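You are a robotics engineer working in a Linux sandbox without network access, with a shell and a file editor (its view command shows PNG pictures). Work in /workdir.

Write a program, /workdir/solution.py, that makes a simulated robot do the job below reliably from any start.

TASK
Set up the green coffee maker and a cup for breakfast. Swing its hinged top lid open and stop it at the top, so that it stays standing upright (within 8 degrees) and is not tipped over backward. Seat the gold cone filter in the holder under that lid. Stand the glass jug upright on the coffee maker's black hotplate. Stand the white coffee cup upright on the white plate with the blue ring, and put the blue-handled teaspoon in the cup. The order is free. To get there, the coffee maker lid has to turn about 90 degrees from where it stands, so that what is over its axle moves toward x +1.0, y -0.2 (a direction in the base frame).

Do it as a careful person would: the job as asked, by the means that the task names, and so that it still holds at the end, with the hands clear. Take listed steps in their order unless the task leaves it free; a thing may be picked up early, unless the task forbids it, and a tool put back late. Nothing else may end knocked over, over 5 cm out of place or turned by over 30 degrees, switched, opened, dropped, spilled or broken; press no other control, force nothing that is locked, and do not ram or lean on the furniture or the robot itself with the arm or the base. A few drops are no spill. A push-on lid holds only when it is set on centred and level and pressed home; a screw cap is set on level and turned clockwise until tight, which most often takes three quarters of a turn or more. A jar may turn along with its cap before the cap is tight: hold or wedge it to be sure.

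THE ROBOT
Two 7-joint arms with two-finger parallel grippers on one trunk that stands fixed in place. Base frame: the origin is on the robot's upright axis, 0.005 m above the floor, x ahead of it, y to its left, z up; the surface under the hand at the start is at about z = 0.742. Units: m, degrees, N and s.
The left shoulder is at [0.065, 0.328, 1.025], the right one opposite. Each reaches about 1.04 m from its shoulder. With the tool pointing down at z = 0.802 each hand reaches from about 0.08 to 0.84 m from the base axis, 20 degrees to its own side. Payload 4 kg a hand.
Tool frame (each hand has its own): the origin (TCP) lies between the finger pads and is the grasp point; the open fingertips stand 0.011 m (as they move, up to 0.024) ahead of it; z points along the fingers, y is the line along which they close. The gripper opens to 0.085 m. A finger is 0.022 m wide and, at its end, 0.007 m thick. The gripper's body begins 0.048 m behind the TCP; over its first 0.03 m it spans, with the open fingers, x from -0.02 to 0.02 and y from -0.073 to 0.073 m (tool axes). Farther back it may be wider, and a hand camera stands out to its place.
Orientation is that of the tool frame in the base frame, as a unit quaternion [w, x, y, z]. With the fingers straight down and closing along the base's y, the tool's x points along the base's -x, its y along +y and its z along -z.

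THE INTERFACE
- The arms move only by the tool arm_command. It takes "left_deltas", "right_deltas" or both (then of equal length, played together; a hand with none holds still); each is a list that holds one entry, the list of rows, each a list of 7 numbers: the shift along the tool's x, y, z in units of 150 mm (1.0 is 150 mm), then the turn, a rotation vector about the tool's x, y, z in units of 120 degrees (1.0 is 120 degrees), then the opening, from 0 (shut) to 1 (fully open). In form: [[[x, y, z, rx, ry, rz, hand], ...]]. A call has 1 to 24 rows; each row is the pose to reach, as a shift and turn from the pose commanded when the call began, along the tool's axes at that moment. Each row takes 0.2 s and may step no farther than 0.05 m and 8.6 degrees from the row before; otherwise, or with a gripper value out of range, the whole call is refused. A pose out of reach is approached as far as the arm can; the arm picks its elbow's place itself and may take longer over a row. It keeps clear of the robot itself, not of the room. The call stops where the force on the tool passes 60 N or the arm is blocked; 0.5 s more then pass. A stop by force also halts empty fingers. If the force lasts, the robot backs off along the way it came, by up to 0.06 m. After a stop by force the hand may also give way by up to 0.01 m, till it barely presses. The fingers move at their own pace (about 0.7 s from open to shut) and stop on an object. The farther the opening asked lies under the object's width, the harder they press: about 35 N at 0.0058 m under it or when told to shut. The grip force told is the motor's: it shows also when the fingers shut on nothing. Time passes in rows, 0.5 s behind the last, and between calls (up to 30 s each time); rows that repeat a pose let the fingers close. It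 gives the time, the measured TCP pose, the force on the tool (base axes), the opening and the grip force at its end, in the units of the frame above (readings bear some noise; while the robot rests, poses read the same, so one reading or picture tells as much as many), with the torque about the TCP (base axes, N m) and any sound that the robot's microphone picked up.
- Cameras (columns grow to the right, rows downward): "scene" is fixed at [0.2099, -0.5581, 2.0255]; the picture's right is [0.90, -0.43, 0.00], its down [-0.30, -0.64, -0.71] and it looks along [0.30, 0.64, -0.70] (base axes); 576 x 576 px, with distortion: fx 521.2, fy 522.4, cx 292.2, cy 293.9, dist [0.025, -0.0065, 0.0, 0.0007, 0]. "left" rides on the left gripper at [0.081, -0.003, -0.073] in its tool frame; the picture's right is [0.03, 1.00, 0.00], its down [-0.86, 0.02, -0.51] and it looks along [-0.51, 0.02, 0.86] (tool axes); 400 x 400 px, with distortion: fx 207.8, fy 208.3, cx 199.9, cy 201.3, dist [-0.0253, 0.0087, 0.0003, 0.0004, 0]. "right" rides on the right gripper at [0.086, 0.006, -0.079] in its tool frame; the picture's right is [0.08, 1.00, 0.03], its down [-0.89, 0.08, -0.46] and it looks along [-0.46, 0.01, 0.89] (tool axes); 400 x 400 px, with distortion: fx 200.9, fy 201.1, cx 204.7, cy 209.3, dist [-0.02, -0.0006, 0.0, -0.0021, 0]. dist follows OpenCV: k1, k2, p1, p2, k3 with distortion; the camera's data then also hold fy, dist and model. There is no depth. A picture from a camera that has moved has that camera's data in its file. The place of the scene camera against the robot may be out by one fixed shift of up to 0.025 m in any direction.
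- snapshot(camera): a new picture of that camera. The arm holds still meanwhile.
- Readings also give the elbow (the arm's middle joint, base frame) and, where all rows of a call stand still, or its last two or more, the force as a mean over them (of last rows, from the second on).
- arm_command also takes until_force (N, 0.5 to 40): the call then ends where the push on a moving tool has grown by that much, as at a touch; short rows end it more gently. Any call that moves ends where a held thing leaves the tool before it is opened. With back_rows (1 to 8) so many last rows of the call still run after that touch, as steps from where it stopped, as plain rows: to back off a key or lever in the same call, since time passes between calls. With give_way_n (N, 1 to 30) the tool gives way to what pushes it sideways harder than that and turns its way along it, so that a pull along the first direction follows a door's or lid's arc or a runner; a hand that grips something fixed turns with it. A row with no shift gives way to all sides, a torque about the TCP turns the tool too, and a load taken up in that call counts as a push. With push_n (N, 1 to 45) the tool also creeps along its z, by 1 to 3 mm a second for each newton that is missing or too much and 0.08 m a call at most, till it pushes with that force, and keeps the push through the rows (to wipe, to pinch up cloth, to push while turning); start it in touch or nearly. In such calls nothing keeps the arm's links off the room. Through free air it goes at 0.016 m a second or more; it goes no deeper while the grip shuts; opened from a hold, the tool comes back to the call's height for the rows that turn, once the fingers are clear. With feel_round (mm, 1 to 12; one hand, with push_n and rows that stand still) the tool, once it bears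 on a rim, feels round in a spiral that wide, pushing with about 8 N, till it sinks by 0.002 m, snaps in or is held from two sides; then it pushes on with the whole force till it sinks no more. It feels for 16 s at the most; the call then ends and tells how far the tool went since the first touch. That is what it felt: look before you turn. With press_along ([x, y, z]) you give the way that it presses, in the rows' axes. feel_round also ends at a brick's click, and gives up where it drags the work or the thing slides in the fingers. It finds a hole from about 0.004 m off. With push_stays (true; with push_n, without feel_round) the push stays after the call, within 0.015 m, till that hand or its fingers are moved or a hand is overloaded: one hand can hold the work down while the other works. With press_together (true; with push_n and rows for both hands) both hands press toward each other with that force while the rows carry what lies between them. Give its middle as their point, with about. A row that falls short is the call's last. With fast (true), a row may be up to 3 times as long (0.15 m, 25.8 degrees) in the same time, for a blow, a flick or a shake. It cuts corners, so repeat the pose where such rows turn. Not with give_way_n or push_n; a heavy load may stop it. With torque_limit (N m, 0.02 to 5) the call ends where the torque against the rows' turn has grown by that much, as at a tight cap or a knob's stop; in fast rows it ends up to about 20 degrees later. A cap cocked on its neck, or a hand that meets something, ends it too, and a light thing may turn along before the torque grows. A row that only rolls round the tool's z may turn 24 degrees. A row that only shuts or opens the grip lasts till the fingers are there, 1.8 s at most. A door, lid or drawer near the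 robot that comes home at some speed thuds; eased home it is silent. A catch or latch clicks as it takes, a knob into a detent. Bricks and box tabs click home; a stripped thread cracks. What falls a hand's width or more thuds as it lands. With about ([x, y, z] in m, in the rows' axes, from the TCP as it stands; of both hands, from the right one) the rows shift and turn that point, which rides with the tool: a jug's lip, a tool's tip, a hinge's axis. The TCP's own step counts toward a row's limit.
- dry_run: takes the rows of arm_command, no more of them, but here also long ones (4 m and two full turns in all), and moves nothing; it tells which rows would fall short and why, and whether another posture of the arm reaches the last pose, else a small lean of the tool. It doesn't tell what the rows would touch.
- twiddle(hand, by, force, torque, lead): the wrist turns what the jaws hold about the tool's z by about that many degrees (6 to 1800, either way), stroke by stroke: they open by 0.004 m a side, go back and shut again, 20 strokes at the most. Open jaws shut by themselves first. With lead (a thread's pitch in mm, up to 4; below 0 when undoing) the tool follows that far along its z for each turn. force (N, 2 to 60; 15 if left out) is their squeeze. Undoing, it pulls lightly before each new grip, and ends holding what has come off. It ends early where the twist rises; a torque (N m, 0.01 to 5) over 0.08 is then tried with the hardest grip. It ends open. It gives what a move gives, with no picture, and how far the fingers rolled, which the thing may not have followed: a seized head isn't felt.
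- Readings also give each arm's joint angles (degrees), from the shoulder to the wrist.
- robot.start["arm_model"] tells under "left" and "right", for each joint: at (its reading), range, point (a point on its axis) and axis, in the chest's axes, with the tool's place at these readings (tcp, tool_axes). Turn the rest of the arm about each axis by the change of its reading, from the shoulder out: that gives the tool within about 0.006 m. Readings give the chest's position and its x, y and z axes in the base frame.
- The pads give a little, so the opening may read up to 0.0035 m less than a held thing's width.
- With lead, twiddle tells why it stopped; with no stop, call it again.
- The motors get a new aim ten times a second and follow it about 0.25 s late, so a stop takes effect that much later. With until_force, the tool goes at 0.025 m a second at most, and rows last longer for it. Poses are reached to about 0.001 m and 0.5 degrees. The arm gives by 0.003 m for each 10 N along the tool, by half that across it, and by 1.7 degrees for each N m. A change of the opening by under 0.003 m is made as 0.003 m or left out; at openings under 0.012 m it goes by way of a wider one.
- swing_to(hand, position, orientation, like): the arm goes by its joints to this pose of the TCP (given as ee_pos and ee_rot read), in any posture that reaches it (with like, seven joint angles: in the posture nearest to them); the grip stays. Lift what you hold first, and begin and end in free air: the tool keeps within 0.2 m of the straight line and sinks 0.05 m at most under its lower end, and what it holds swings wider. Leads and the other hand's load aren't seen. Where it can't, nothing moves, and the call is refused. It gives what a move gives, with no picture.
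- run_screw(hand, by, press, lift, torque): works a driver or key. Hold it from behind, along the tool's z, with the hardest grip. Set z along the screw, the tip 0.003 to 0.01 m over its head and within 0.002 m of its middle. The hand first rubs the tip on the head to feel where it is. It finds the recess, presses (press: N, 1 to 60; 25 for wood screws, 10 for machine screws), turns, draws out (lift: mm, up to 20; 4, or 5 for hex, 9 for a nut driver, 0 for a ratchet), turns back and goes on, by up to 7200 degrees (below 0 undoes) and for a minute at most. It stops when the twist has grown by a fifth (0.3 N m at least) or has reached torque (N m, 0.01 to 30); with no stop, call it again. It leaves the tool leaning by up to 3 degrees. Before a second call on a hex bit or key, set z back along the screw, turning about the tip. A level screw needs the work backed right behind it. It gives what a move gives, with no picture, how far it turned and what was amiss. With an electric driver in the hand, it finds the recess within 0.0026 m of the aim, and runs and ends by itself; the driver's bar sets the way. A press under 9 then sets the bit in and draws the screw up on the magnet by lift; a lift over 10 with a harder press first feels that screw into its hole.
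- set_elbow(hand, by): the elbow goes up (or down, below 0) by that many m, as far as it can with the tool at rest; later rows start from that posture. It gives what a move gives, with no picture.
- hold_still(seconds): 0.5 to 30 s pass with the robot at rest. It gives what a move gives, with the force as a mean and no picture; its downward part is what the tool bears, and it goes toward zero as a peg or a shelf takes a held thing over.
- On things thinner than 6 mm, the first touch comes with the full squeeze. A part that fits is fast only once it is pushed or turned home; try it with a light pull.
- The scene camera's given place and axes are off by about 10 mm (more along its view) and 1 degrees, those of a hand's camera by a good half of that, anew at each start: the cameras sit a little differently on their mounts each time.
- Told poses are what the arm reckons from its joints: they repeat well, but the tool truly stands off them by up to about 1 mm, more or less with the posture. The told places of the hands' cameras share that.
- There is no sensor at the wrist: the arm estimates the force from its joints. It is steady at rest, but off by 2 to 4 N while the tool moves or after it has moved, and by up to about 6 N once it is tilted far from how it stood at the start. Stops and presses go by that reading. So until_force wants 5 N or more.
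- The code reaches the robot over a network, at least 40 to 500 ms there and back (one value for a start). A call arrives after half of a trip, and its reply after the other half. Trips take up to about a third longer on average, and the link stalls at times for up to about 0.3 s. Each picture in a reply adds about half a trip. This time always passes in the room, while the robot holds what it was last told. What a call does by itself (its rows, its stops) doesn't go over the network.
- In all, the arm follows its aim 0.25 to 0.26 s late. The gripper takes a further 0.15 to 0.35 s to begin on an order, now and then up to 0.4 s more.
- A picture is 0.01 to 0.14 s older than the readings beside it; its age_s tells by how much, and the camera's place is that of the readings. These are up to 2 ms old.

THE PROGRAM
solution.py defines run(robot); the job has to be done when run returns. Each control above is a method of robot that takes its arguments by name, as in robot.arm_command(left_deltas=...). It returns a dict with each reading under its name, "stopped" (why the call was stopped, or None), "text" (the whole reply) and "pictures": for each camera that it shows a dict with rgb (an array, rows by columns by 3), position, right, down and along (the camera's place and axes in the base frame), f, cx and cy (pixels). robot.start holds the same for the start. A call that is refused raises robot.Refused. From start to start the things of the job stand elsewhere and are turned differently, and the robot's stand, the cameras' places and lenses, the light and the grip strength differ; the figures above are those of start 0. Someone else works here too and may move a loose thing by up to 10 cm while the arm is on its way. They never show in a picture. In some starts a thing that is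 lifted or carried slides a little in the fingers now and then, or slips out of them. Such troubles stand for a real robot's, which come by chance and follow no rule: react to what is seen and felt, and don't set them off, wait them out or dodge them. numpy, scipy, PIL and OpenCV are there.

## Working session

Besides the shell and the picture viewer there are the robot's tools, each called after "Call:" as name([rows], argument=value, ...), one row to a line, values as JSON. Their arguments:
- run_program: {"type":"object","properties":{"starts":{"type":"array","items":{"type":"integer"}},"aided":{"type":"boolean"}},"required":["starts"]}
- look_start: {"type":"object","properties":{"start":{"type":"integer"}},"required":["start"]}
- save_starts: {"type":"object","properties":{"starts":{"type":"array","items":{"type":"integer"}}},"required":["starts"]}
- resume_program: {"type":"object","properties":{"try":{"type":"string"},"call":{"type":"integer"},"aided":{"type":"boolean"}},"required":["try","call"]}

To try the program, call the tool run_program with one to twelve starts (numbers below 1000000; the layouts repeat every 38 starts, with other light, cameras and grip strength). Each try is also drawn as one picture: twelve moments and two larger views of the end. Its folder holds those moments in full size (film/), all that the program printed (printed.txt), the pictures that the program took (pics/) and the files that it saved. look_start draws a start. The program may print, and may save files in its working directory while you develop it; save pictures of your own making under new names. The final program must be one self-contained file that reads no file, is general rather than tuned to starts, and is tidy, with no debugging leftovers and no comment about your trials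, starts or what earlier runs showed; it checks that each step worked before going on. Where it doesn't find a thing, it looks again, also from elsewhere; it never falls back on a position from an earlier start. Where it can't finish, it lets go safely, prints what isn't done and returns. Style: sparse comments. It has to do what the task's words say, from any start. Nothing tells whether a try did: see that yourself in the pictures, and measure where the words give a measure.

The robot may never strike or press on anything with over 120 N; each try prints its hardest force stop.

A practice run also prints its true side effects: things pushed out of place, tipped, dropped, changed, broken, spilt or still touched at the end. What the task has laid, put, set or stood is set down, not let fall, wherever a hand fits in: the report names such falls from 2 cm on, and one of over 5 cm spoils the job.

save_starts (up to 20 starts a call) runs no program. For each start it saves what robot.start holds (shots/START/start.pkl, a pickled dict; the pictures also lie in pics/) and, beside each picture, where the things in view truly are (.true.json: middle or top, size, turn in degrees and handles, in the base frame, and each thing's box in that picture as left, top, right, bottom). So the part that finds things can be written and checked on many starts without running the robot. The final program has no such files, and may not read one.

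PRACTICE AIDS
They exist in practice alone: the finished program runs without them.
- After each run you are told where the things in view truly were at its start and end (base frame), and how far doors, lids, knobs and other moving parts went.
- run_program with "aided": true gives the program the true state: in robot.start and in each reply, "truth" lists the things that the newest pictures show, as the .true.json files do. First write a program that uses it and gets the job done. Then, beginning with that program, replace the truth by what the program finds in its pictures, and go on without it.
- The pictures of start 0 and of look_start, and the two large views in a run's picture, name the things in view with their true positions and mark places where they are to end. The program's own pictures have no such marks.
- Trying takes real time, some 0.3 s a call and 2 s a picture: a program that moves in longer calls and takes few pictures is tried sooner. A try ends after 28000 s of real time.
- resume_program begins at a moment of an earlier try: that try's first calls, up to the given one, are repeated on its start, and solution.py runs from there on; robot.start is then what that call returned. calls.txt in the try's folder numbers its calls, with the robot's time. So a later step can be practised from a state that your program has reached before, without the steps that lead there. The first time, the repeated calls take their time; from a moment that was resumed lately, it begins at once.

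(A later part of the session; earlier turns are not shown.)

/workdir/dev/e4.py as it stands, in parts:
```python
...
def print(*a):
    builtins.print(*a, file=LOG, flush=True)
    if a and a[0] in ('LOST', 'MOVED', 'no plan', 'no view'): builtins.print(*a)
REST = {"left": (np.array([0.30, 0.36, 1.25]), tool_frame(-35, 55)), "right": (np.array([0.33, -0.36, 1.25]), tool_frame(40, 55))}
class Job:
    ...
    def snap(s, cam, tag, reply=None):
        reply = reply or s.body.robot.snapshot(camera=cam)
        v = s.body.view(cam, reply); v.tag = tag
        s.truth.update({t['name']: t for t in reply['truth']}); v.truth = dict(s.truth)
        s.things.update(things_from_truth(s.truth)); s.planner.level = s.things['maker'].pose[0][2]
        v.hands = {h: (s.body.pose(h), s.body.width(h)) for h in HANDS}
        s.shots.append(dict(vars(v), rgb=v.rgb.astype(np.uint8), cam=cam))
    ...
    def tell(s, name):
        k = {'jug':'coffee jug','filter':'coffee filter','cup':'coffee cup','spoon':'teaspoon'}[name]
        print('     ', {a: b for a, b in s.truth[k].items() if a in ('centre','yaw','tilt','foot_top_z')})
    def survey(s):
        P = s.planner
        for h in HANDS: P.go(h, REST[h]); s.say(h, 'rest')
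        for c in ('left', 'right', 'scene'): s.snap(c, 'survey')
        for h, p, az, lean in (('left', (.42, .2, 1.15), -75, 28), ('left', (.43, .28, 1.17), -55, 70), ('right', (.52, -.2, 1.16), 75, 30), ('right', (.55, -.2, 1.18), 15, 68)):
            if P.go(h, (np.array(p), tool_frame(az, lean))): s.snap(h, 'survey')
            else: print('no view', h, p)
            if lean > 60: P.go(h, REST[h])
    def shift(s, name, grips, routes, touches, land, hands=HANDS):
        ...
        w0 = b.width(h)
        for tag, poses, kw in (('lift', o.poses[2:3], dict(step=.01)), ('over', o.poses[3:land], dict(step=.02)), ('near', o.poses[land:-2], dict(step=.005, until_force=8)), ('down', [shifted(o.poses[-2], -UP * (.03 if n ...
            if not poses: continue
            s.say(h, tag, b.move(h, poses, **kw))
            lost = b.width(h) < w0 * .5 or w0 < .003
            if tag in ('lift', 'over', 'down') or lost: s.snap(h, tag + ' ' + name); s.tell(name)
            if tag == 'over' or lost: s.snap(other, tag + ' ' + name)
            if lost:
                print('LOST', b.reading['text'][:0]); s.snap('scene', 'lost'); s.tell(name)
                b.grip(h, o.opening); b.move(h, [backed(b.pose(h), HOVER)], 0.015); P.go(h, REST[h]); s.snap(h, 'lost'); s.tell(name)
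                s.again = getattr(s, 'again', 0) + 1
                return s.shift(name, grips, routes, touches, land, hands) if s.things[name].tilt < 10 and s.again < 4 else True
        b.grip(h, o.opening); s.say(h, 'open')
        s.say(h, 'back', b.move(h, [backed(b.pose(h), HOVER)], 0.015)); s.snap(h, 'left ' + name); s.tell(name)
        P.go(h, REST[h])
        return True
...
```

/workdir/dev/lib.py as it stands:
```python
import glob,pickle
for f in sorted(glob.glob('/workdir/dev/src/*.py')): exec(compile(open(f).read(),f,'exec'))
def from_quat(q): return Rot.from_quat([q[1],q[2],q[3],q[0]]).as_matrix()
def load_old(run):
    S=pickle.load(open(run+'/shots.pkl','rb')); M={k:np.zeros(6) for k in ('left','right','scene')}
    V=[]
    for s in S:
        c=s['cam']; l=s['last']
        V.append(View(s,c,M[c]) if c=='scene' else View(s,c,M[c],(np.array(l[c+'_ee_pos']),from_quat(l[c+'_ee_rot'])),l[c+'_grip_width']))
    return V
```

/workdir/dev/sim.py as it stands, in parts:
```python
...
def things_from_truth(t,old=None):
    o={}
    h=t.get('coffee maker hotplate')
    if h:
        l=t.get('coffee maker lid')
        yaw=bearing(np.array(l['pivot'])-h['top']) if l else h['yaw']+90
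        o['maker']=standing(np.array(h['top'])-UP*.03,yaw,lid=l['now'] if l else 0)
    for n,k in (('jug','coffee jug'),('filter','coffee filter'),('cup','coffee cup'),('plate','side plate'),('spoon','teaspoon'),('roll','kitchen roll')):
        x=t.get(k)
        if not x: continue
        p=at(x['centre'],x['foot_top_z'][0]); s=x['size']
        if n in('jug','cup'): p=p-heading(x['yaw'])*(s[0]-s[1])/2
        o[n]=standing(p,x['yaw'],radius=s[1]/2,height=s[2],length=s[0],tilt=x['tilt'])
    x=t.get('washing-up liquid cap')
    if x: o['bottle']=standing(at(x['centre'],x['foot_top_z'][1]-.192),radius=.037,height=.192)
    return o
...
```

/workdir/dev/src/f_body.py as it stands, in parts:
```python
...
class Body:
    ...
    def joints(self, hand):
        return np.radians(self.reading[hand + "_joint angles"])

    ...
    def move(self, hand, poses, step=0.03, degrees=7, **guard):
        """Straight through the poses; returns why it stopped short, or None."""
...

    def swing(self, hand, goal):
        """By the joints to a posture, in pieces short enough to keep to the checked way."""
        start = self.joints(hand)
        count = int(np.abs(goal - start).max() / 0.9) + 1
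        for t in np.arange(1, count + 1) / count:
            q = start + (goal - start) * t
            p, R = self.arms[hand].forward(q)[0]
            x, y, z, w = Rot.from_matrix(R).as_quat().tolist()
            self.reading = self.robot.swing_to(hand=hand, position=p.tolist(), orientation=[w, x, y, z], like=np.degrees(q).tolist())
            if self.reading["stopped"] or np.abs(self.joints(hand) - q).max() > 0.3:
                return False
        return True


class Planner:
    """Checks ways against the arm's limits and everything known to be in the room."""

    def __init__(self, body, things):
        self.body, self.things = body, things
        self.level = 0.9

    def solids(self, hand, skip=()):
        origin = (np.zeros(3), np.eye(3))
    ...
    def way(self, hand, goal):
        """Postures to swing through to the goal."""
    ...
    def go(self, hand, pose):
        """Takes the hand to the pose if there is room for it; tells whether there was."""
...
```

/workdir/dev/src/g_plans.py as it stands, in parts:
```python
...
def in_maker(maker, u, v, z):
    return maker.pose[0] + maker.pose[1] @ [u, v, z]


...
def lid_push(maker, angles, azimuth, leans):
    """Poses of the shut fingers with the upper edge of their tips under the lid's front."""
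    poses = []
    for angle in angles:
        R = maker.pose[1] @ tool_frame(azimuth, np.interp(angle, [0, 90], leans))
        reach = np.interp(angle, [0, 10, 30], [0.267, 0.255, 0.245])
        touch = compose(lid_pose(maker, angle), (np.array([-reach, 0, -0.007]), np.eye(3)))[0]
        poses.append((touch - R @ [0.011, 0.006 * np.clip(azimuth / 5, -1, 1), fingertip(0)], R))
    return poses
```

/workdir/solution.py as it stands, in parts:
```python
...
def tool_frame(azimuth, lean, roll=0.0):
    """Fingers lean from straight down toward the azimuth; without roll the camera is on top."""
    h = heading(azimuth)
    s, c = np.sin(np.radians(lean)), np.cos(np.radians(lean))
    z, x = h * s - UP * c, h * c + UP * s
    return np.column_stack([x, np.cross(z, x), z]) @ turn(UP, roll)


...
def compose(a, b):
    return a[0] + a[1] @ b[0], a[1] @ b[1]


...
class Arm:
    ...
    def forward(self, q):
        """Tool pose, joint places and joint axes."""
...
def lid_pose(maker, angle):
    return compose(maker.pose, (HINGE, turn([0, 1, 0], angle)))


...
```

View /workdir/dev/a.png

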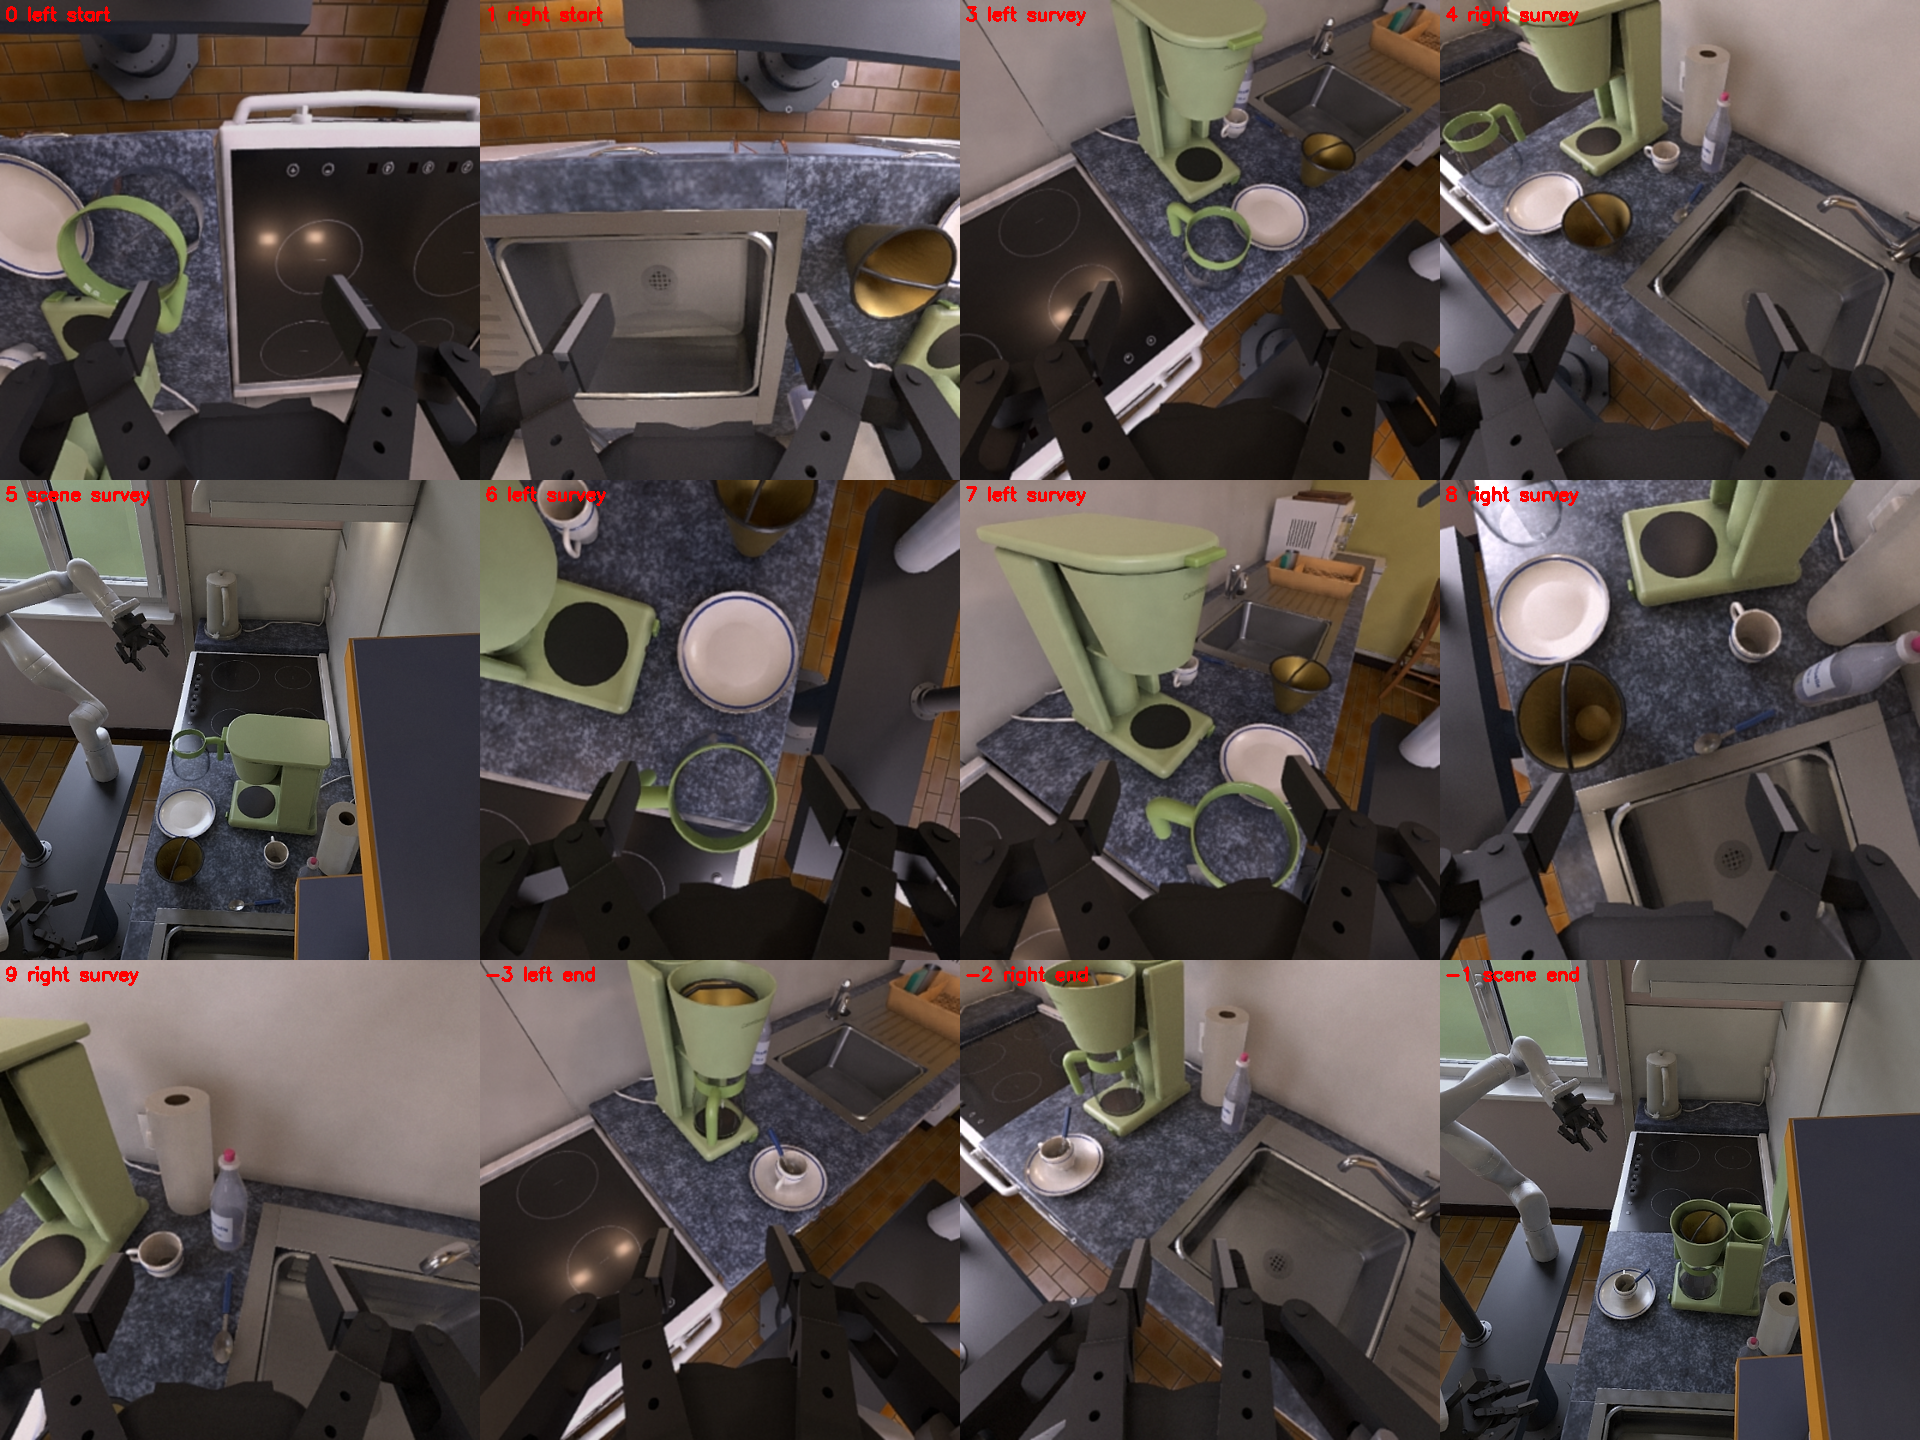

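```bash
cd /workdir/dev; python - <<'E'
s=open('src/f_body.py').read()
a=s.index('    def swing(self'); b=s.index('class Planner')
s=s[:a]+'''    def swing(self, hand, goal):
        """By the joints to a posture, in pieces short enough to keep to the checked way."""
        arm, start = self.arms[hand], self.joints(hand)
        count = int(np.abs(goal - start).max() / 0.9) + 1
        for piece in range(count):
            postures = [start + (goal - start) * (piece + t) / count for t in (0.25, 0.5, 0.75, 1)]
            poses = [arm.forward(q)[0] for q in postures]
            x, y, z, w = Rot.from_matrix(poses[-1][1]).as_quat().tolist()
            try:
                self.reading = self.robot.swing_to(hand=hand, position=poses[-1][0].tolist(), orientation=[w, x, y, z],
                                                   like=np.degrees(postures[-1]).tolist())
                stopped = self.reading["stopped"]
            except self.robot.Refused:
                print('REFUSED', np.degrees(self.joints(hand)).round(), np.degrees(postures[-1]).round())  # DEV
                stopped = self.move(hand, poses, 0.04, 8)
            if stopped or (piece < count - 1 and np.abs(self.joints(hand) - postures[-1]).max() > 0.7):
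                return False
        return True


'''+s[b:]
open('src/f_body.py','w').write(s)
s=open('src/g_plans.py').read()
s=s.replace('''        reach = np.interp(angle, [0, 10, 30], [0.267, 0.255, 0.245])
        touch = compose(lid_pose(maker, angle), (np.array([-reach, 0, -0.007]), np.eye(3)))[0]''','''        touch = compose(lid_pose(maker, angle), (np.array([-0.269, 0, -0.004]), np.eye(3)))[0]''')
open('src/g_plans.py','w').write(s)
s=open('e4.py').read()
s=s.replace("'no view')","'no view', 'REFUSED')")
s=s.replace("(('left', (.42, .2, 1.15), -75, 28), ('left', (.43, .28, 1.17), -55, 70), ('right', (.52, -.2, 1.16), 75, 30), ('right', (.55, -.2, 1.18), 15, 68))",
"(('left', (-.21, .16, .26), -80, 30), ('left', (-.22, .19, .27), -50, 70), ('right', (-.1, -.32, .27), 75, 30), ('right', (-.04, -.25, .27), 10, 35), ('right', (-.12, -.3, .27), 25, 68))")
s=s.replace("P.go(h, (np.array(p), tool_frame(az, lean)))","P.go(h, (in_maker(s.things['maker'], *p), tool_frame(az, lean)))")
s=s.replace("P.go(h, REST[h]); s.snap(h, 'lost'); s.tell(name)","s.snap(h, 'lost'); s.survey(); s.tell(name); print('LOST', name, tag, s.things[name].tilt)")
s=s.replace("print('LOST', b.reading['text'][:0]); ","")
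open('e4.py','w').write(s)
import pickle
for r in (1,4,6,9,21,30):
    S=pickle.load(open(f'/workdir/runs/007_start{r}/shots.pkl','rb'))
    for k in ('coffee jug','coffee filter','side plate','coffee cup','teaspoon'):
        c={tuple(s['truth'][k]['centre']) for s in S[:11] if k in s['truth']}
        if len(c)>1: print(r,k,c)
E
(cat src/*.py; sed -n '/^def things_from_truth/,/^    return o/p' sim.py; cat e4.py) > ../solution.py
```

```text
4 coffee jug {(0.465, 0.168, 0.975), (0.409, 0.19, 0.975)}
```

Call:
run_program(starts=[2,5,7,8,11,14,18,25,28,32], aided=true)

```text
start 2: the program ran to its end; ended at 302 s after 181 calls; force stops 0; side effects: none; picture: runs/011_start2/film.png
truly, at the start (base frame, m): coffee maker lid middle [0.649, 0.199, 1.213], turned to -0.0 degrees (shut 0.0, open 100.0); coffee filter middle [0.426, -0.059, 0.954], turned -79.0 degrees; coffee jug middle [0.397, 0.293, 0.97], turned -7.0 degrees; coffee maker hotplate top [0.6, 0.197, 0.93], turned -88.0 degrees; coffee cup middle [0.65, 0.022, 0.926], turned -88.0 degrees; side plate middle [0.405, 0.099, 0.91], turned -100.0 degrees; teaspoon middle [0.587, -0.015, 0.904], turned 91.0 degrees; coffee cup1 top [0.65, 0.035, 0.904], turned -88.0 degrees; hob plus key middle [0.316, 0.49, 0.872], slid to -0.0 (shut 0.0, open 0.002); coffee maker switch middle [0.522, 0.143, 0.916], turned to -10.0 degrees (shut -10.0, open 10.0); hob minus key middle [0.311, 0.539, 0.872], slid to -0.0 (shut 0.0, open 0.002); coffee maker middle [0.649, 0.199, 1.053], turned -88.0 degrees; small front ring key middle [0.302, 0.628, 0.872], slid to -0.0 (shut 0.0, open 0.002); oven temperature dial middle [0.245, 0.519, 0.768], turned to 0.0 degrees (shut 0.0, open 300.0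); tap spout middle [0.78, -0.396, 0.993], turned to 0.0 degrees (shut -20.0, open 75.0); utensil drawer middle [0.526, 0.135, 0.773], slid to 0.0 (shut 0.0, open 0.384)
truly, at the end (base frame, m): coffee maker lid middle [0.785, 0.204, 1.344], turned to 91.3 degrees (shut 0.0, open 100.0); coffee filter middle [0.6, 0.196, 1.146], turned -120.0 degrees; coffee jug middle [0.581, 0.213, 1.0], turned 137.0 degrees; coffee maker hotplate top [0.6, 0.197, 0.93], turned -88.0 degrees; coffee cup middle [0.404, 0.086, 0.935], turned -91.0 degrees; side plate middle [0.405, 0.099, 0.91], turned -100.0 degrees; teaspoon middle [0.432, 0.086, 0.964], turned 150.0 degrees; coffee cup1 top [0.404, 0.099, 0.912], turned -91.0 degrees; hob plus key middle [0.316, 0.49, 0.872], slid to -0.0 (shut 0.0, open 0.002); hob minus key middle [0.311, 0.539, 0.872], slid to -0.0 (shut 0.0, open 0.002)
truly, parts that move: coffee maker lid turns from 0 (shut) to 100 (open) degrees: -0 at the start, -0 to 91.3 on the way, 91.3 at the end; hob plus key slides from 0 (shut) to 2 (open) mm: -0 at the start, -0 to -0 on the way, -0 at the end; coffee maker switch turns from -10 (shut) to 10 (open) degrees: -10 at the start, -10 to -10 on the way, -10 at the end; hob minus key slides from 0 (shut) to 2 (open) mm: -0 at the start, -0 to -0 on the way, -0 at the end; small front ring key slides from 0 (shut) to 2 (open) mm: -0 at the start, -0 to -0 on the way, -0 at the end; oven temperature dial turns from 0 (shut) to 300 (open) degrees: 0 at the start, 0 to 0 on the way, 0 at the end; tap spout turns from -20 (shut) to 75 (open) degrees: 0 at the start, 0 to 0 on the way, 0 at the end; utensil drawer slides from 0 (shut) to 384 (open) mm: 0 at the start, 0 to 0 on the way, 0 at the end
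no plan jug
LOST jug down 0

start 5: the program ran to its end; ended at 270 s after 145 calls; force stops 0; side effects: side plate4 tipped; side plate4 on the floor; side plate4 was pushed out of place; picture: runs/011_start5/film.png
truly, at the start (base frame, m): coffee maker lid middle [0.701, 0.181, 1.205], turned to -0.0 degrees (shut 0.0, open 100.0); coffee filter middle [0.447, -0.069, 0.946], turned -62.0 degrees; coffee jug middle [0.434, 0.284, 0.962], turned 12.0 degrees; coffee maker hotplate top [0.652, 0.18, 0.922], turned -90.0 degrees; coffee cup middle [0.711, 0.022, 0.918], turned -7.0 degrees; side plate middle [0.45, 0.092, 0.902], turned -73.0 degrees; teaspoon middle [0.612, -0.029, 0.896], turned 111.0 degrees; coffee cup1 top [0.698, 0.024, 0.896], turned -7.0 degrees; hob plus key middle [0.376, 0.48, 0.864], slid to -0.0 (shut 0.0, open 0.002); hob minus key middle [0.372, 0.53, 0.864], slid to -0.0 (shut 0.0, open 0.002); coffee maker switch middle [0.572, 0.128, 0.908], turned to -10.0 degrees (shut -10.0, open 10.0); small front ring key middle [0.366, 0.619, 0.864], slid to -0.0 (shut 0.0, open 0.002); coffee maker middle [0.701, 0.18, 1.045], turned -90.0 degrees; oven temperature dial middle [0.306, 0.511, 0.76], turned to 0.0 degrees (shut 0.0, open 300.0); large back ring key middle [0.361, 0.681, 0.864], slid to -0.0 (shut 0.0, open 0.002)
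truly, at the end (base frame, m): coffee maker lid middle [0.836, 0.181, 1.336], turned to 90.9 degrees (shut 0.0, open 100.0); coffee filter middle [0.652, 0.182, 1.138], turned -30.0 degrees; coffee jug middle [0.635, 0.2, 0.992], turned 135.0 degrees; coffee maker hotplate top [0.652, 0.18, 0.922], turned -90.0 degrees; coffee cup middle [0.472, 0.089, 0.918], turned -8.0 degrees; side plate middle [0.319, 0.162, 0.002], turned -64.0 degrees; teaspoon middle [0.483, 0.077, 0.945], turned 155.0 degrees; coffee cup1 top [0.459, 0.091, 0.896], turned -8.0 degrees
truly, parts that move: coffee maker lid turns from 0 (shut) to 100 (open) degrees: -0 at the start, -0 to 90.9 on the way, 90.9 at the end; hob plus key slides from 0 (shut) to 2 (open) mm: -0 at the start, -0 to -0 on the way, -0 at the end; hob minus key slides from 0 (shut) to 2 (open) mm: -0 at the start, -0 to -0 on the way, -0 at the end; coffee maker switch turns from -10 (shut) to 10 (open) degrees: -10 at the start, -10 to -10 on the way, -10 at the end; small front ring key slides from 0 (shut) to 2 (open) mm: -0 at the start, -0 to -0 on the way, -0 at the end; oven temperature dial turns from 0 (shut) to 300 (open) degrees: 0 at the start, 0 to 0 on the way, 0 at the end; large back ring key slides from 0 (shut) to 2 (open) mm: -0 at the start, -0 to -0 on the way, -0 at the end; tap spout turns from -20 (shut) to 75 (open) degrees: 0 at the start, 0 to 0 on the way, 0 at the end
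no plan jug

start 7: the program ran to its end; ended at 249 s after 141 calls; force stops 0; side effects: none; picture: runs/011_start7/film.png
truly, at the start (base frame, m): coffee maker lid middle [0.658, 0.061, 1.223], turned to -0.0 degrees (shut 0.0, open 100.0); coffee filter middle [0.434, -0.178, 0.963], turned -77.0 degrees; coffee jug middle [0.375, 0.183, 0.979], turned -177.0 degrees; coffee maker hotplate top [0.609, 0.063, 0.939], turned -92.0 degrees; coffee cup middle [0.688, -0.11, 0.939], turned -12.0 degrees; side plate middle [0.399, -0.004, 0.921], turned -75.0 degrees; teaspoon middle [0.549, -0.179, 0.915], turned 100.0 degrees; coffee cup1 top [0.674, -0.107, 0.914], turned -12.0 degrees; hob plus key middle [0.348, 0.376, 0.881], slid to -0.0 (shut 0.0, open 0.002); hob minus key middle [0.346, 0.426, 0.881], slid to -0.0 (shut 0.0, open 0.002); small front ring key middle [0.344, 0.515, 0.881], slid to -0.0 (shut 0.0, open 0.002); large back ring key middle [0.342, 0.577, 0.881], slid to -0.0 (shut 0.0, open 0.002); oven temperature dial middle [0.279, 0.41, 0.777], turned to 0.0 degrees (shut 0.0, open 300.0); small back ring key middle [0.34, 0.639, 0.881], slid to -0.0 (shut 0.0, open 0.002); washing-up liquid cap middle [0.762, -0.212, 1.092], turned -53.0 degrees; coffee maker switch middle [0.527, 0.014, 0.925], turned to -10.0 degrees (shut -10.0, open 10.0)
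truly, at the end (base frame, m): coffee maker lid middle [0.794, 0.055, 1.353], turned to 91.0 degrees (shut 0.0, open 100.0); coffee filter middle [0.608, 0.063, 1.155], turned -105.0 degrees; coffee jug middle [0.597, 0.083, 1.009], turned 118.0 degrees; coffee maker hotplate top [0.609, 0.063, 0.939], turned -92.0 degrees; coffee cup middle [0.416, -0.007, 0.948], turned -12.0 degrees; side plate middle [0.399, -0.004, 0.921], turned -75.0 degrees; teaspoon middle [0.416, -0.031, 0.98], turned 114.0 degrees; coffee cup1 top [0.401, -0.004, 0.923], turned -12.0 degrees; hob plus key middle [0.348, 0.376, 0.881], slid to -0.0 (shut 0.0, open 0.002); hob minus key middle [0.346, 0.426, 0.881], slid to -0.0 (shut 0.0, open 0.002)
truly, parts that move: coffee maker lid turns from 0 (shut) to 100 (open) degrees: -0 at the start, -0 to 91 on the way, 91 at the end; hob plus key slides from 0 (shut) to 2 (open) mm: -0 at the start, -0 to -0 on the way, -0 at the end; hob minus key slides from 0 (shut) to 2 (open) mm: -0 at the start, -0 to -0 on the way, -0 at the end; small front ring key slides from 0 (shut) to 2 (open) mm: -0 at the start, -0 to -0 on the way, -0 at the end; large back ring key slides from 0 (shut) to 2 (open) mm: -0 at the start, -0 to -0 on the way, -0 at the end; oven temperature dial turns from 0 (shut) to 300 (open) degrees: 0 at the start, 0 to 0 on the way, 0 at the end; small back ring key slides from 0 (shut) to 2 (open) mm: -0 at the start, -0 to -0 on the way, -0 at the end; coffee maker switch turns from -10 (shut) to 10 (open) degrees: -10 at the start, -10 to -10 on the way, -10 at the end
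no plan jug

start 8: the program ran to its end; ended at 248 s after 141 calls; force stops 0; side effects: none; picture: runs/011_start8/film.png
truly, at the start (base frame, m): coffee maker lid middle [0.662, 0.071, 1.218], turned to -0.0 degrees (shut 0.0, open 100.0); coffee filter middle [0.403, -0.127, 0.958], turned -94.0 degrees; coffee jug middle [0.404, 0.218, 0.974], turned -3.0 degrees; coffee maker hotplate top [0.614, 0.08, 0.934], turned -101.0 degrees; coffee cup middle [0.649, -0.087, 0.933], turned -114.0 degrees; side plate middle [0.407, 0.041, 0.916], turned -98.0 degrees; teaspoon middle [0.556, -0.165, 0.909], turned 11.0 degrees; coffee cup1 top [0.654, -0.074, 0.909], turned -114.0 degrees; hob plus key middle [0.401, 0.429, 0.877], slid to -0.0 (shut 0.0, open 0.002); hob minus key middle [0.407, 0.478, 0.877], slid to -0.0 (shut 0.0, open 0.002); small front ring key middle [0.418, 0.567, 0.877], slid to -0.0 (shut 0.0, open 0.002); tap spout middle [0.658, -0.537, 0.997], turned to 0.0 degrees (shut -20.0, open 75.0); oven temperature dial middle [0.339, 0.472, 0.772], turned to 0.0 degrees (shut 0.0, open 300.0); coffee maker switch middle [0.525, 0.045, 0.92], turned to -10.0 degrees (shut -10.0, open 10.0); large back ring key middle [0.426, 0.628, 0.877], slid to -0.0 (shut 0.0, open 0.002); washing-up liquid cap middle [0.762, -0.217, 1.087], turned -115.0 degrees
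truly, at the end (base frame, m): coffee maker lid middle [0.796, 0.046, 1.348], turned to 91.3 degrees (shut 0.0, open 100.0); coffee filter middle [0.615, 0.079, 1.15], turned -105.0 degrees; coffee jug middle [0.599, 0.1, 1.004], turned 124.0 degrees; coffee maker hotplate top [0.614, 0.08, 0.934], turned -101.0 degrees; coffee cup middle [0.401, 0.028, 0.942], turned -115.0 degrees; side plate middle [0.407, 0.041, 0.916], turned -98.0 degrees; teaspoon middle [0.385, 0.065, 0.973], turned -47.0 degrees; coffee cup1 top [0.407, 0.041, 0.917], turned -115.0 degrees; hob plus key middle [0.401, 0.429, 0.877], slid to -0.0 (shut 0.0, open 0.002); hob minus key middle [0.407, 0.478, 0.877], slid to -0.0 (shut 0.0, open 0.002); small front ring key middle [0.418, 0.567, 0.877], slid to -0.0 (shut 0.0, open 0.002)
truly, parts that move: coffee maker lid turns from 0 (shut) to 100 (open) degrees: -0 at the start, -0 to 91.3 on the way, 91.3 at the end; hob plus key slides from 0 (shut) to 2 (open) mm: -0 at the start, -0 to -0 on the way, -0 at the end; hob minus key slides from 0 (shut) to 2 (open) mm: -0 at the start, -0 to -0 on the way, -0 at the end; small front ring key slides from 0 (shut) to 2 (open) mm: -0 at the start, -0 to -0 on the way, -0 at the end; tap spout turns from -20 (shut) to 75 (open) degrees: 0 at the start, 0 to 0 on the way, 0 at the end; oven temperature dial turns from 0 (shut) to 300 (open) degrees: 0 at the start, 0 to 0 on the way, 0 at the end; coffee maker switch turns from -10 (shut) to 10 (open) degrees: -10 at the start, -10 to -10 on the way, -10 at the end; large back ring key slides from 0 (shut) to 2 (open) mm: -0 at the start, -0 to -0 on the way, -0 at the end
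no plan jug

start 11: the program ran to its end; ended at 268 s after 146 calls; force stops 0; side effects: none; picture: runs/011_start11/film.png
truly, at the start (base frame, m): coffee maker lid middle [0.678, 0.021, 1.214], turned to -0.0 degrees (shut 0.0, open 100.0); coffee filter middle [0.396, -0.201, 0.955], turned 9.0 degrees; coffee jug middle [0.442, 0.163, 0.971], turned 10.0 degrees; coffee maker hotplate top [0.629, 0.027, 0.931], turned -98.0 degrees; coffee cup middle [0.595, -0.231, 0.929], turned -80.0 degrees; side plate middle [0.428, -0.031, 0.912], turned -110.0 degrees; teaspoon middle [0.703, -0.163, 0.905], turned -130.0 degrees; coffee cup1 top [0.592, -0.217, 0.905], turned -80.0 degrees; hob plus key middle [0.398, 0.363, 0.873], slid to -0.0 (shut 0.0, open 0.002); hob minus key middle [0.401, 0.413, 0.873], slid to -0.0 (shut 0.0, open 0.002); small front ring key middle [0.407, 0.502, 0.873], slid to -0.0 (shut 0.0, open 0.002); large back ring key middle [0.411, 0.564, 0.873], slid to -0.0 (shut 0.0, open 0.002); oven temperature dial middle [0.333, 0.404, 0.769], turned to 0.0 degrees (shut 0.0, open 300.0); small back ring key middle [0.415, 0.626, 0.873], slid to -0.0 (shut 0.0, open 0.002); washing-up liquid cap middle [0.767, -0.247, 1.083], turned -106.0 degrees; coffee maker switch middle [0.543, -0.013, 0.917], turned to -10.0 degrees (shut -10.0, open 10.0)
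truly, at the end (base frame, m): coffee maker lid middle [0.812, 0.003, 1.345], turned to 91.2 degrees (shut 0.0, open 100.0); coffee filter middle [0.63, 0.027, 1.147], turned 0.0 degrees; coffee jug middle [0.614, 0.047, 1.001], turned 128.0 degrees; coffee maker hotplate top [0.629, 0.027, 0.931], turned -98.0 degrees; coffee cup middle [0.433, -0.046, 0.937], turned -80.0 degrees; side plate middle [0.428, -0.031, 0.912], turned -110.0 degrees; teaspoon middle [0.438, -0.004, 0.967], turned -99.0 degrees; coffee cup1 top [0.43, -0.032, 0.914], turned -80.0 degrees; hob plus key middle [0.398, 0.363, 0.873], slid to -0.0 (shut 0.0, open 0.002); hob minus key middle [0.401, 0.413, 0.873], slid to -0.0 (shut 0.0, open 0.002); small front ring key middle [0.407, 0.502, 0.873], slid to -0.0 (shut 0.0, open 0.002); large back ring key middle [0.411, 0.564, 0.873], slid to -0.0 (shut 0.0, open 0.002)
truly, parts that move: coffee maker lid turns from 0 (shut) to 100 (open) degrees: -0 at the start, -0 to 91.2 on the way, 91.2 at the end; hob plus key slides from 0 (shut) to 2 (open) mm: -0 at the start, -0 to -0 on the way, -0 at the end; hob minus key slides from 0 (shut) to 2 (open) mm: -0 at the start, -0 to -0 on the way, -0 at the end; small front ring key slides from 0 (shut) to 2 (open) mm: -0 at the start, -0 to -0 on the way, -0 at the end; large back ring key slides from 0 (shut) to 2 (open) mm: -0 at the start, -0 to -0 on the way, -0 at the end; oven temperature dial turns from 0 (shut) to 300 (open) degrees: 0 at the start, 0 to 0 on the way, 0 at the end; small back ring key slides from 0 (shut) to 2 (open) mm: -0 at the start, -0 to -0 on the way, -0 at the end; coffee maker switch turns from -10 (shut) to 10 (open) degrees: -10 at the start, -10 to -10 on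 the way, -10 at the end
no plan jug

start 14: the program ran to its end; ended at 209 s after 123 calls; force stops 0; side effects: none; picture: runs/011_start14/film.png
truly, at the start (base frame, m): coffee maker lid middle [0.71, 0.093, 1.21], turned to -0.0 degrees (shut 0.0, open 100.0); coffee filter middle [0.514, -0.152, 0.951], turned -90.0 degrees; coffee jug middle [0.481, 0.211, 0.967], turned 10.0 degrees; coffee maker hotplate top [0.66, 0.095, 0.927], turned -92.0 degrees; coffee cup middle [0.744, -0.062, 0.926], turned -47.0 degrees; side plate middle [0.457, 0.032, 0.908], turned -81.0 degrees; teaspoon middle [0.684, -0.155, 0.901], turned 9.0 degrees; coffee cup1 top [0.734, -0.051, 0.901], turned -47.0 degrees; hob plus key middle [0.399, 0.408, 0.869], slid to -0.0 (shut 0.0, open 0.002); hob minus key middle [0.397, 0.458, 0.869], slid to -0.0 (shut 0.0, open 0.002); small front ring key middle [0.395, 0.547, 0.869], slid to -0.0 (shut 0.0, open 0.002); large back ring key middle [0.393, 0.609, 0.869], slid to -0.0 (shut 0.0, open 0.002); oven temperature dial middle [0.33, 0.442, 0.765], turned to 0.0 degrees (shut 0.0, open 300.0); coffee maker switch middle [0.578, 0.046, 0.913], turned to -10.0 degrees (shut -10.0, open 10.0); small back ring key middle [0.391, 0.671, 0.869], slid to -0.0 (shut 0.0, open 0.002)
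truly, at the end (base frame, m): coffee maker lid middle [0.844, 0.088, 1.341], turned to 90.6 degrees (shut 0.0, open 100.0); coffee filter middle [0.66, 0.094, 1.143], turned -120.0 degrees; coffee jug middle [0.445, 0.287, 0.967], turned 151.0 degrees; coffee maker hotplate top [0.66, 0.095, 0.927], turned -92.0 degrees; coffee cup middle [0.468, 0.018, 0.935], turned -48.0 degrees; side plate middle [0.457, 0.029, 0.908], turned -83.0 degrees; teaspoon middle [0.432, 0.046, 0.967], turned -30.0 degrees; coffee cup1 top [0.458, 0.029, 0.91], turned -48.0 degrees; hob plus key middle [0.399, 0.408, 0.869], slid to -0.0 (shut 0.0, open 0.002); small front ring key middle [0.395, 0.547, 0.869], slid to -0.0 (shut 0.0, open 0.002)
truly, parts that move: coffee maker lid turns from 0 (shut) to 100 (open) degrees: -0 at the start, -0 to 90.6 on the way, 90.6 at the end; hob plus key slides from 0 (shut) to 2 (open) mm: -0 at the start, -0 to -0 on the way, -0 at the end; hob minus key slides from 0 (shut) to 2 (open) mm: -0 at the start, -0 to -0 on the way, -0 at the end; small front ring key slides from 0 (shut) to 2 (open) mm: -0 at the start, -0 to -0 on the way, -0 at the end; large back ring key slides from 0 (shut) to 2 (open) mm: -0 at the start, -0 to -0 on the way, -0 at the end; oven temperature dial turns from 0 (shut) to 300 (open) degrees: 0 at the start, 0 to 0 on the way, 0 at the end; coffee maker switch turns from -10 (shut) to 10 (open) degrees: -10 at the start, -10 to -10 on the way, -10 at the end; small back ring key slides from 0 (shut) to 2 (open) mm: -0 at the start, -0 to -0 on the way, -0 at the end
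no plan jug
no plan jug

start 18: the program ran to its end; ended at 289 s after 144 calls; force stops 0; side effects: none; picture: runs/011_start18/film.png
truly, at the start (base frame, m): coffee maker lid middle [0.639, 0.175, 1.208], turned to -0.0 degrees (shut 0.0, open 100.0); coffee filter middle [0.46, -0.087, 0.948], turned -58.0 degrees; coffee jug middle [0.4, 0.278, 0.964], turned -15.0 degrees; coffee maker hotplate top [0.59, 0.175, 0.924], turned -89.0 degrees; coffee cup middle [0.727, 0.023, 0.923], turned -90.0 degrees; side plate middle [0.393, 0.108, 0.905], turned -96.0 degrees; teaspoon middle [0.663, -0.1, 0.9], turned 34.0 degrees; coffee cup1 top [0.727, 0.038, 0.898], turned -90.0 degrees; hob plus key middle [0.312, 0.473, 0.866], slid to -0.0 (shut 0.0, open 0.002); hob minus key middle [0.308, 0.523, 0.866], slid to -0.0 (shut 0.0, open 0.002); coffee maker switch middle [0.511, 0.122, 0.91], turned to -10.0 degrees (shut -10.0, open 10.0); coffee maker middle [0.639, 0.175, 1.047], turned -89.0 degrees; small front ring key middle [0.301, 0.612, 0.866], slid to -0.0 (shut 0.0, open 0.002); tap spout middle [0.758, -0.422, 0.987], turned to 0.0 degrees (shut -20.0, open 75.0); oven temperature dial middle [0.242, 0.503, 0.762], turned to 0.0 degrees (shut 0.0, open 300.0); utensil drawer middle [0.515, 0.114, 0.767], slid to 0.0 (shut 0.0, open 0.384)
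truly, at the end (base frame, m): coffee maker lid middle [0.775, 0.177, 1.338], turned to 91.3 degrees (shut 0.0, open 100.0); coffee filter middle [0.589, 0.175, 1.14], turned -30.0 degrees; filter holder top [0.586, 0.175, 1.086], turned -89.0 degrees; coffee jug middle [0.575, 0.198, 0.994], turned 121.0 degrees; coffee maker hotplate top [0.59, 0.175, 0.924], turned -89.0 degrees; coffee cup middle [0.394, 0.094, 0.932], turned -96.0 degrees; side plate middle [0.393, 0.108, 0.905], turned -96.0 degrees; teaspoon middle [0.369, 0.125, 0.963], turned -37.0 degrees; coffee cup1 top [0.395, 0.108, 0.907], turned -96.0 degrees; hob plus key middle [0.312, 0.473, 0.866], slid to -0.0 (shut 0.0, open 0.002); hob minus key middle [0.308, 0.523, 0.866], slid to -0.0 (shut 0.0, open 0.002)
truly, parts that move: coffee maker lid turns from 0 (shut) to 100 (open) degrees: -0 at the start, -0 to 91.3 on the way, 91.3 at the end; hob plus key slides from 0 (shut) to 2 (open) mm: -0 at the start, -0 to -0 on the way, -0 at the end; hob minus key slides from 0 (shut) to 2 (open) mm: -0 at the start, -0 to -0 on the way, -0 at the end; coffee maker switch turns from -10 (shut) to 10 (open) degrees: -10 at the start, -10 to -10 on the way, -10 at the end; small front ring key slides from 0 (shut) to 2 (open) mm: -0 at the start, -0 to -0 on the way, -0 at the end; tap spout turns from -20 (shut) to 75 (open) degrees: 0 at the start, 0 to 0 on the way, 0 at the end; oven temperature dial turns from 0 (shut) to 300 (open) degrees: 0 at the start, 0 to 0 on the way, 0 at the end; utensil drawer slides from 0 (shut) to 384 (open) mm: 0 at the start, 0 to 0 on the way, 0 at the end
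no plan jug

start 25: the program ran to its end; ended at 301 s after 139 calls; force stops 0; side effects: none; picture: runs/011_start25/film.png
truly, at the start (base frame, m): coffee maker lid middle [0.662, 0.203, 1.21], turned to -0.0 degrees (shut 0.0, open 100.0); coffee filter middle [0.472, -0.063, 0.951], turned -9.0 degrees; coffee jug middle [0.388, 0.3, 0.967], turned -154.0 degrees; coffee maker hotplate top [0.613, 0.201, 0.927], turned -88.0 degrees; coffee cup middle [0.612, 0.019, 0.926], turned 12.0 degrees; side plate middle [0.412, 0.132, 0.908], turned -70.0 degrees; teaspoon middle [0.693, -0.061, 0.901], turned 172.0 degrees; coffee cup1 top [0.597, 0.016, 0.901], turned 12.0 degrees; hob plus key middle [0.327, 0.492, 0.869], slid to -0.0 (shut 0.0, open 0.002); coffee maker switch middle [0.536, 0.146, 0.913], turned to -10.0 degrees (shut -10.0, open 10.0); hob minus key middle [0.322, 0.541, 0.869], slid to -0.0 (shut 0.0, open 0.002); coffee maker middle [0.662, 0.203, 1.049], turned -88.0 degrees; small front ring key middle [0.312, 0.63, 0.869], slid to -0.0 (shut 0.0, open 0.002); oven temperature dial middle [0.256, 0.52, 0.765], turned to 0.0 degrees (shut 0.0, open 300.0); utensil drawer middle [0.54, 0.138, 0.769], slid to 0.0 (shut 0.0, open 0.384)
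truly, at the end (base frame, m): coffee maker lid middle [0.798, 0.209, 1.341], turned to 90.9 degrees (shut 0.0, open 100.0); coffee filter middle [0.612, 0.201, 1.143], turned 0.0 degrees; coffee jug middle [0.587, 0.201, 0.997], turned -178.0 degrees; coffee maker hotplate top [0.613, 0.201, 0.927], turned -88.0 degrees; coffee cup middle [0.428, 0.136, 0.935], turned 11.0 degrees; side plate middle [0.412, 0.132, 0.908], turned -70.0 degrees; teaspoon middle [0.446, 0.123, 0.968], turned 167.0 degrees; coffee cup1 top [0.414, 0.133, 0.91], turned 11.0 degrees; hob plus key middle [0.327, 0.492, 0.869], slid to -0.0 (shut 0.0, open 0.002); hob minus key middle [0.322, 0.541, 0.869], slid to -0.0 (shut 0.0, open 0.002)
truly, parts that move: coffee maker lid turns from 0 (shut) to 100 (open) degrees: -0 at the start, -0 to 90.9 on the way, 90.9 at the end; hob plus key slides from 0 (shut) to 2 (open) mm: -0 at the start, -0 to -0 on the way, -0 at the end; coffee maker switch turns from -10 (shut) to 10 (open) degrees: -10 at the start, -10 to -10 on the way, -10 at the end; hob minus key slides from 0 (shut) to 2 (open) mm: -0 at the start, -0 to -0 on the way, -0 at the end; small front ring key slides from 0 (shut) to 2 (open) mm: -0 at the start, -0 to -0 on the way, -0 at the end; oven temperature dial turns from 0 (shut) to 300 (open) degrees: 0 at the start, 0 to 0 on the way, 0 at the end; utensil drawer slides from 0 (shut) to 384 (open) mm: 0 at the start, 0 to 0 on the way, 0 at the end; tap spout turns from -20 (shut) to 75 (open) degrees: 0 at the start, 0 to 0 on the way, 0 at the end
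MOVED cup [0.59586056 0.01556946 0.897     ] [0.64480315 0.04185165 0.897     ]

start 28: the program ran to its end; ended at 265 s after 151 calls; force stops 0; side effects: none; picture: runs/011_start28/film.png
truly, at the start (base frame, m): coffee maker lid middle [0.664, 0.071, 1.214], turned to -0.0 degrees (shut 0.0, open 100.0); coffee filter middle [0.405, -0.162, 0.954], turned 15.0 degrees; coffee jug middle [0.437, 0.235, 0.97], turned -3.0 degrees; coffee maker hotplate top [0.616, 0.079, 0.93], turned -100.0 degrees; coffee cup middle [0.555, -0.097, 0.928], turned 7.0 degrees; side plate middle [0.402, 0.027, 0.911], turned -87.0 degrees; teaspoon middle [0.713, -0.15, 0.904], turned -102.0 degrees; coffee cup1 top [0.541, -0.099, 0.904], turned 7.0 degrees; hob plus key middle [0.396, 0.422, 0.873], slid to -0.0 (shut 0.0, open 0.002); hob minus key middle [0.4, 0.472, 0.873], slid to -0.0 (shut 0.0, open 0.002); small front ring key middle [0.409, 0.561, 0.873], slid to -0.0 (shut 0.0, open 0.002); oven temperature dial middle [0.332, 0.465, 0.768], turned to 0.0 degrees (shut 0.0, open 300.0); large back ring key middle [0.415, 0.622, 0.873], slid to -0.0 (shut 0.0, open 0.002); tap spout middle [0.674, -0.538, 0.993], turned to 0.0 degrees (shut -20.0, open 75.0); coffee maker switch middle [0.528, 0.041, 0.916], turned to -10.0 degrees (shut -10.0, open 10.0); small back ring key middle [0.421, 0.684, 0.873], slid to -0.0 (shut 0.0, open 0.002)
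truly, at the end (base frame, m): coffee maker lid middle [0.798, 0.049, 1.344], turned to 91.1 degrees (shut 0.0, open 100.0); coffee filter middle [0.616, 0.079, 1.146], turned 15.0 degrees; coffee jug middle [0.6, 0.1, 1.0], turned 125.0 degrees; coffee maker hotplate top [0.616, 0.079, 0.93], turned -100.0 degrees; coffee cup middle [0.419, 0.028, 0.937], turned 2.0 degrees; side plate middle [0.402, 0.027, 0.911], turned -87.0 degrees; teaspoon middle [0.411, 0.059, 0.967], turned -104.0 degrees; coffee cup1 top [0.405, 0.028, 0.913], turned 2.0 degrees; hob plus key middle [0.396, 0.422, 0.873], slid to -0.0 (shut 0.0, open 0.002); small front ring key middle [0.409, 0.561, 0.873], slid to -0.0 (shut 0.0, open 0.002)
truly, parts that move: coffee maker lid turns from 0 (shut) to 100 (open) degrees: -0 at the start, -0 to 91.1 on the way, 91.1 at the end; hob plus key slides from 0 (shut) to 2 (open) mm: -0 at the start, -0 to -0 on the way, -0 at the end; hob minus key slides from 0 (shut) to 2 (open) mm: -0 at the start, -0 to -0 on the way, -0 at the end; small front ring key slides from 0 (shut) to 2 (open) mm: -0 at the start, -0 to -0 on the way, -0 at the end; oven temperature dial turns from 0 (shut) to 300 (open) degrees: 0 at the start, 0 to 0 on the way, 0 at the end; large back ring key slides from 0 (shut) to 2 (open) mm: -0 at the start, -0 to -0 on the way, -0 at the end; tap spout turns from -20 (shut) to 75 (open) degrees: 0 at the start, 0 to 0 on the way, 0 at the end; coffee maker switch turns from -10 (shut) to 10 (open) degrees: -10 at the start, -10 to -10 on the way, -10 at the end
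no plan jug
MOVED cup [ 0.53961553 -0.09888897  0.9       ] [ 0.52750944 -0.16554094  0.901     ]

start 32: the program ran to its end; ended at 264 s after 128 calls; force stops 0; side effects: none; picture: runs/011_start32/film.png
truly, at the start (base frame, m): coffee maker lid middle [0.693, 0.096, 1.214], turned to -0.0 degrees (shut 0.0, open 100.0); coffee filter middle [0.465, -0.146, 0.954], turned -91.0 degrees; coffee jug middle [0.451, 0.221, 0.97], turned -111.0 degrees; coffee maker hotplate top [0.644, 0.098, 0.93], turned -93.0 degrees; coffee cup middle [0.73, -0.063, 0.929], turned 85.0 degrees; side plate middle [0.443, 0.024, 0.911], turned -79.0 degrees; teaspoon middle [0.616, -0.087, 0.904], turned -47.0 degrees; coffee cup1 top [0.729, -0.077, 0.904], turned 85.0 degrees; hob plus key middle [0.384, 0.412, 0.872], slid to -0.0 (shut 0.0, open 0.002); hob minus key middle [0.383, 0.462, 0.872], slid to -0.0 (shut 0.0, open 0.002); small front ring key middle [0.38, 0.551, 0.872], slid to -0.0 (shut 0.0, open 0.002); large back ring key middle [0.379, 0.613, 0.872], slid to -0.0 (shut 0.0, open 0.002); oven temperature dial middle [0.315, 0.446, 0.768], turned to 0.0 degrees (shut 0.0, open 300.0); coffee maker switch middle [0.562, 0.05, 0.916], turned to -10.0 degrees (shut -10.0, open 10.0); small back ring key middle [0.377, 0.675, 0.872], slid to -0.0 (shut 0.0, open 0.002); coffee maker middle [0.693, 0.096, 1.053], turned -93.0 degrees
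truly, at the end (base frame, m): coffee maker lid middle [0.828, 0.09, 1.344], turned to 91.2 degrees (shut 0.0, open 100.0); coffee filter middle [0.644, 0.098, 1.146], turned -120.0 degrees; coffee jug middle [0.619, 0.1, 1.0], turned 178.0 degrees; coffee maker hotplate top [0.644, 0.098, 0.93], turned -93.0 degrees; coffee cup middle [0.446, 0.039, 0.938], turned 85.0 degrees; side plate middle [0.443, 0.024, 0.911], turned -79.0 degrees; teaspoon middle [0.422, 0.045, 0.968], turned -41.0 degrees; coffee cup1 top [0.445, 0.025, 0.913], turned 85.0 degrees; hob plus key middle [0.384, 0.412, 0.872], slid to -0.0 (shut 0.0, open 0.002); hob minus key middle [0.383, 0.462, 0.872], slid to -0.0 (shut 0.0, open 0.002); small front ring key middle [0.38, 0.551, 0.872], slid to -0.0 (shut 0.0, open 0.002)
truly, parts that move: coffee maker lid turns from 0 (shut) to 100 (open) degrees: -0 at the start, -0 to 91.2 on the way, 91.2 at the end; hob plus key slides from 0 (shut) to 2 (open) mm: -0 at the start, -0 to -0 on the way, -0 at the end; hob minus key slides from 0 (shut) to 2 (open) mm: -0 at the start, -0 to -0 on the way, -0 at the end; small front ring key slides from 0 (shut) to 2 (open) mm: -0 at the start, -0 to -0 on the way, -0 at the end; large back ring key slides from 0 (shut) to 2 (open) mm: -0 at the start, -0 to -0 on the way, -0 at the end; oven temperature dial turns from 0 (shut) to 300 (open) degrees: 0 at the start, 0 to 0 on the way, 0 at the end; coffee maker switch turns from -10 (shut) to 10 (open) degrees: -10 at the start, -10 to -10 on the way, -10 at the end; small back ring key slides from 0 (shut) to 2 (open) mm: -0 at the start, -0 to -0 on the way, -0 at the end
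```

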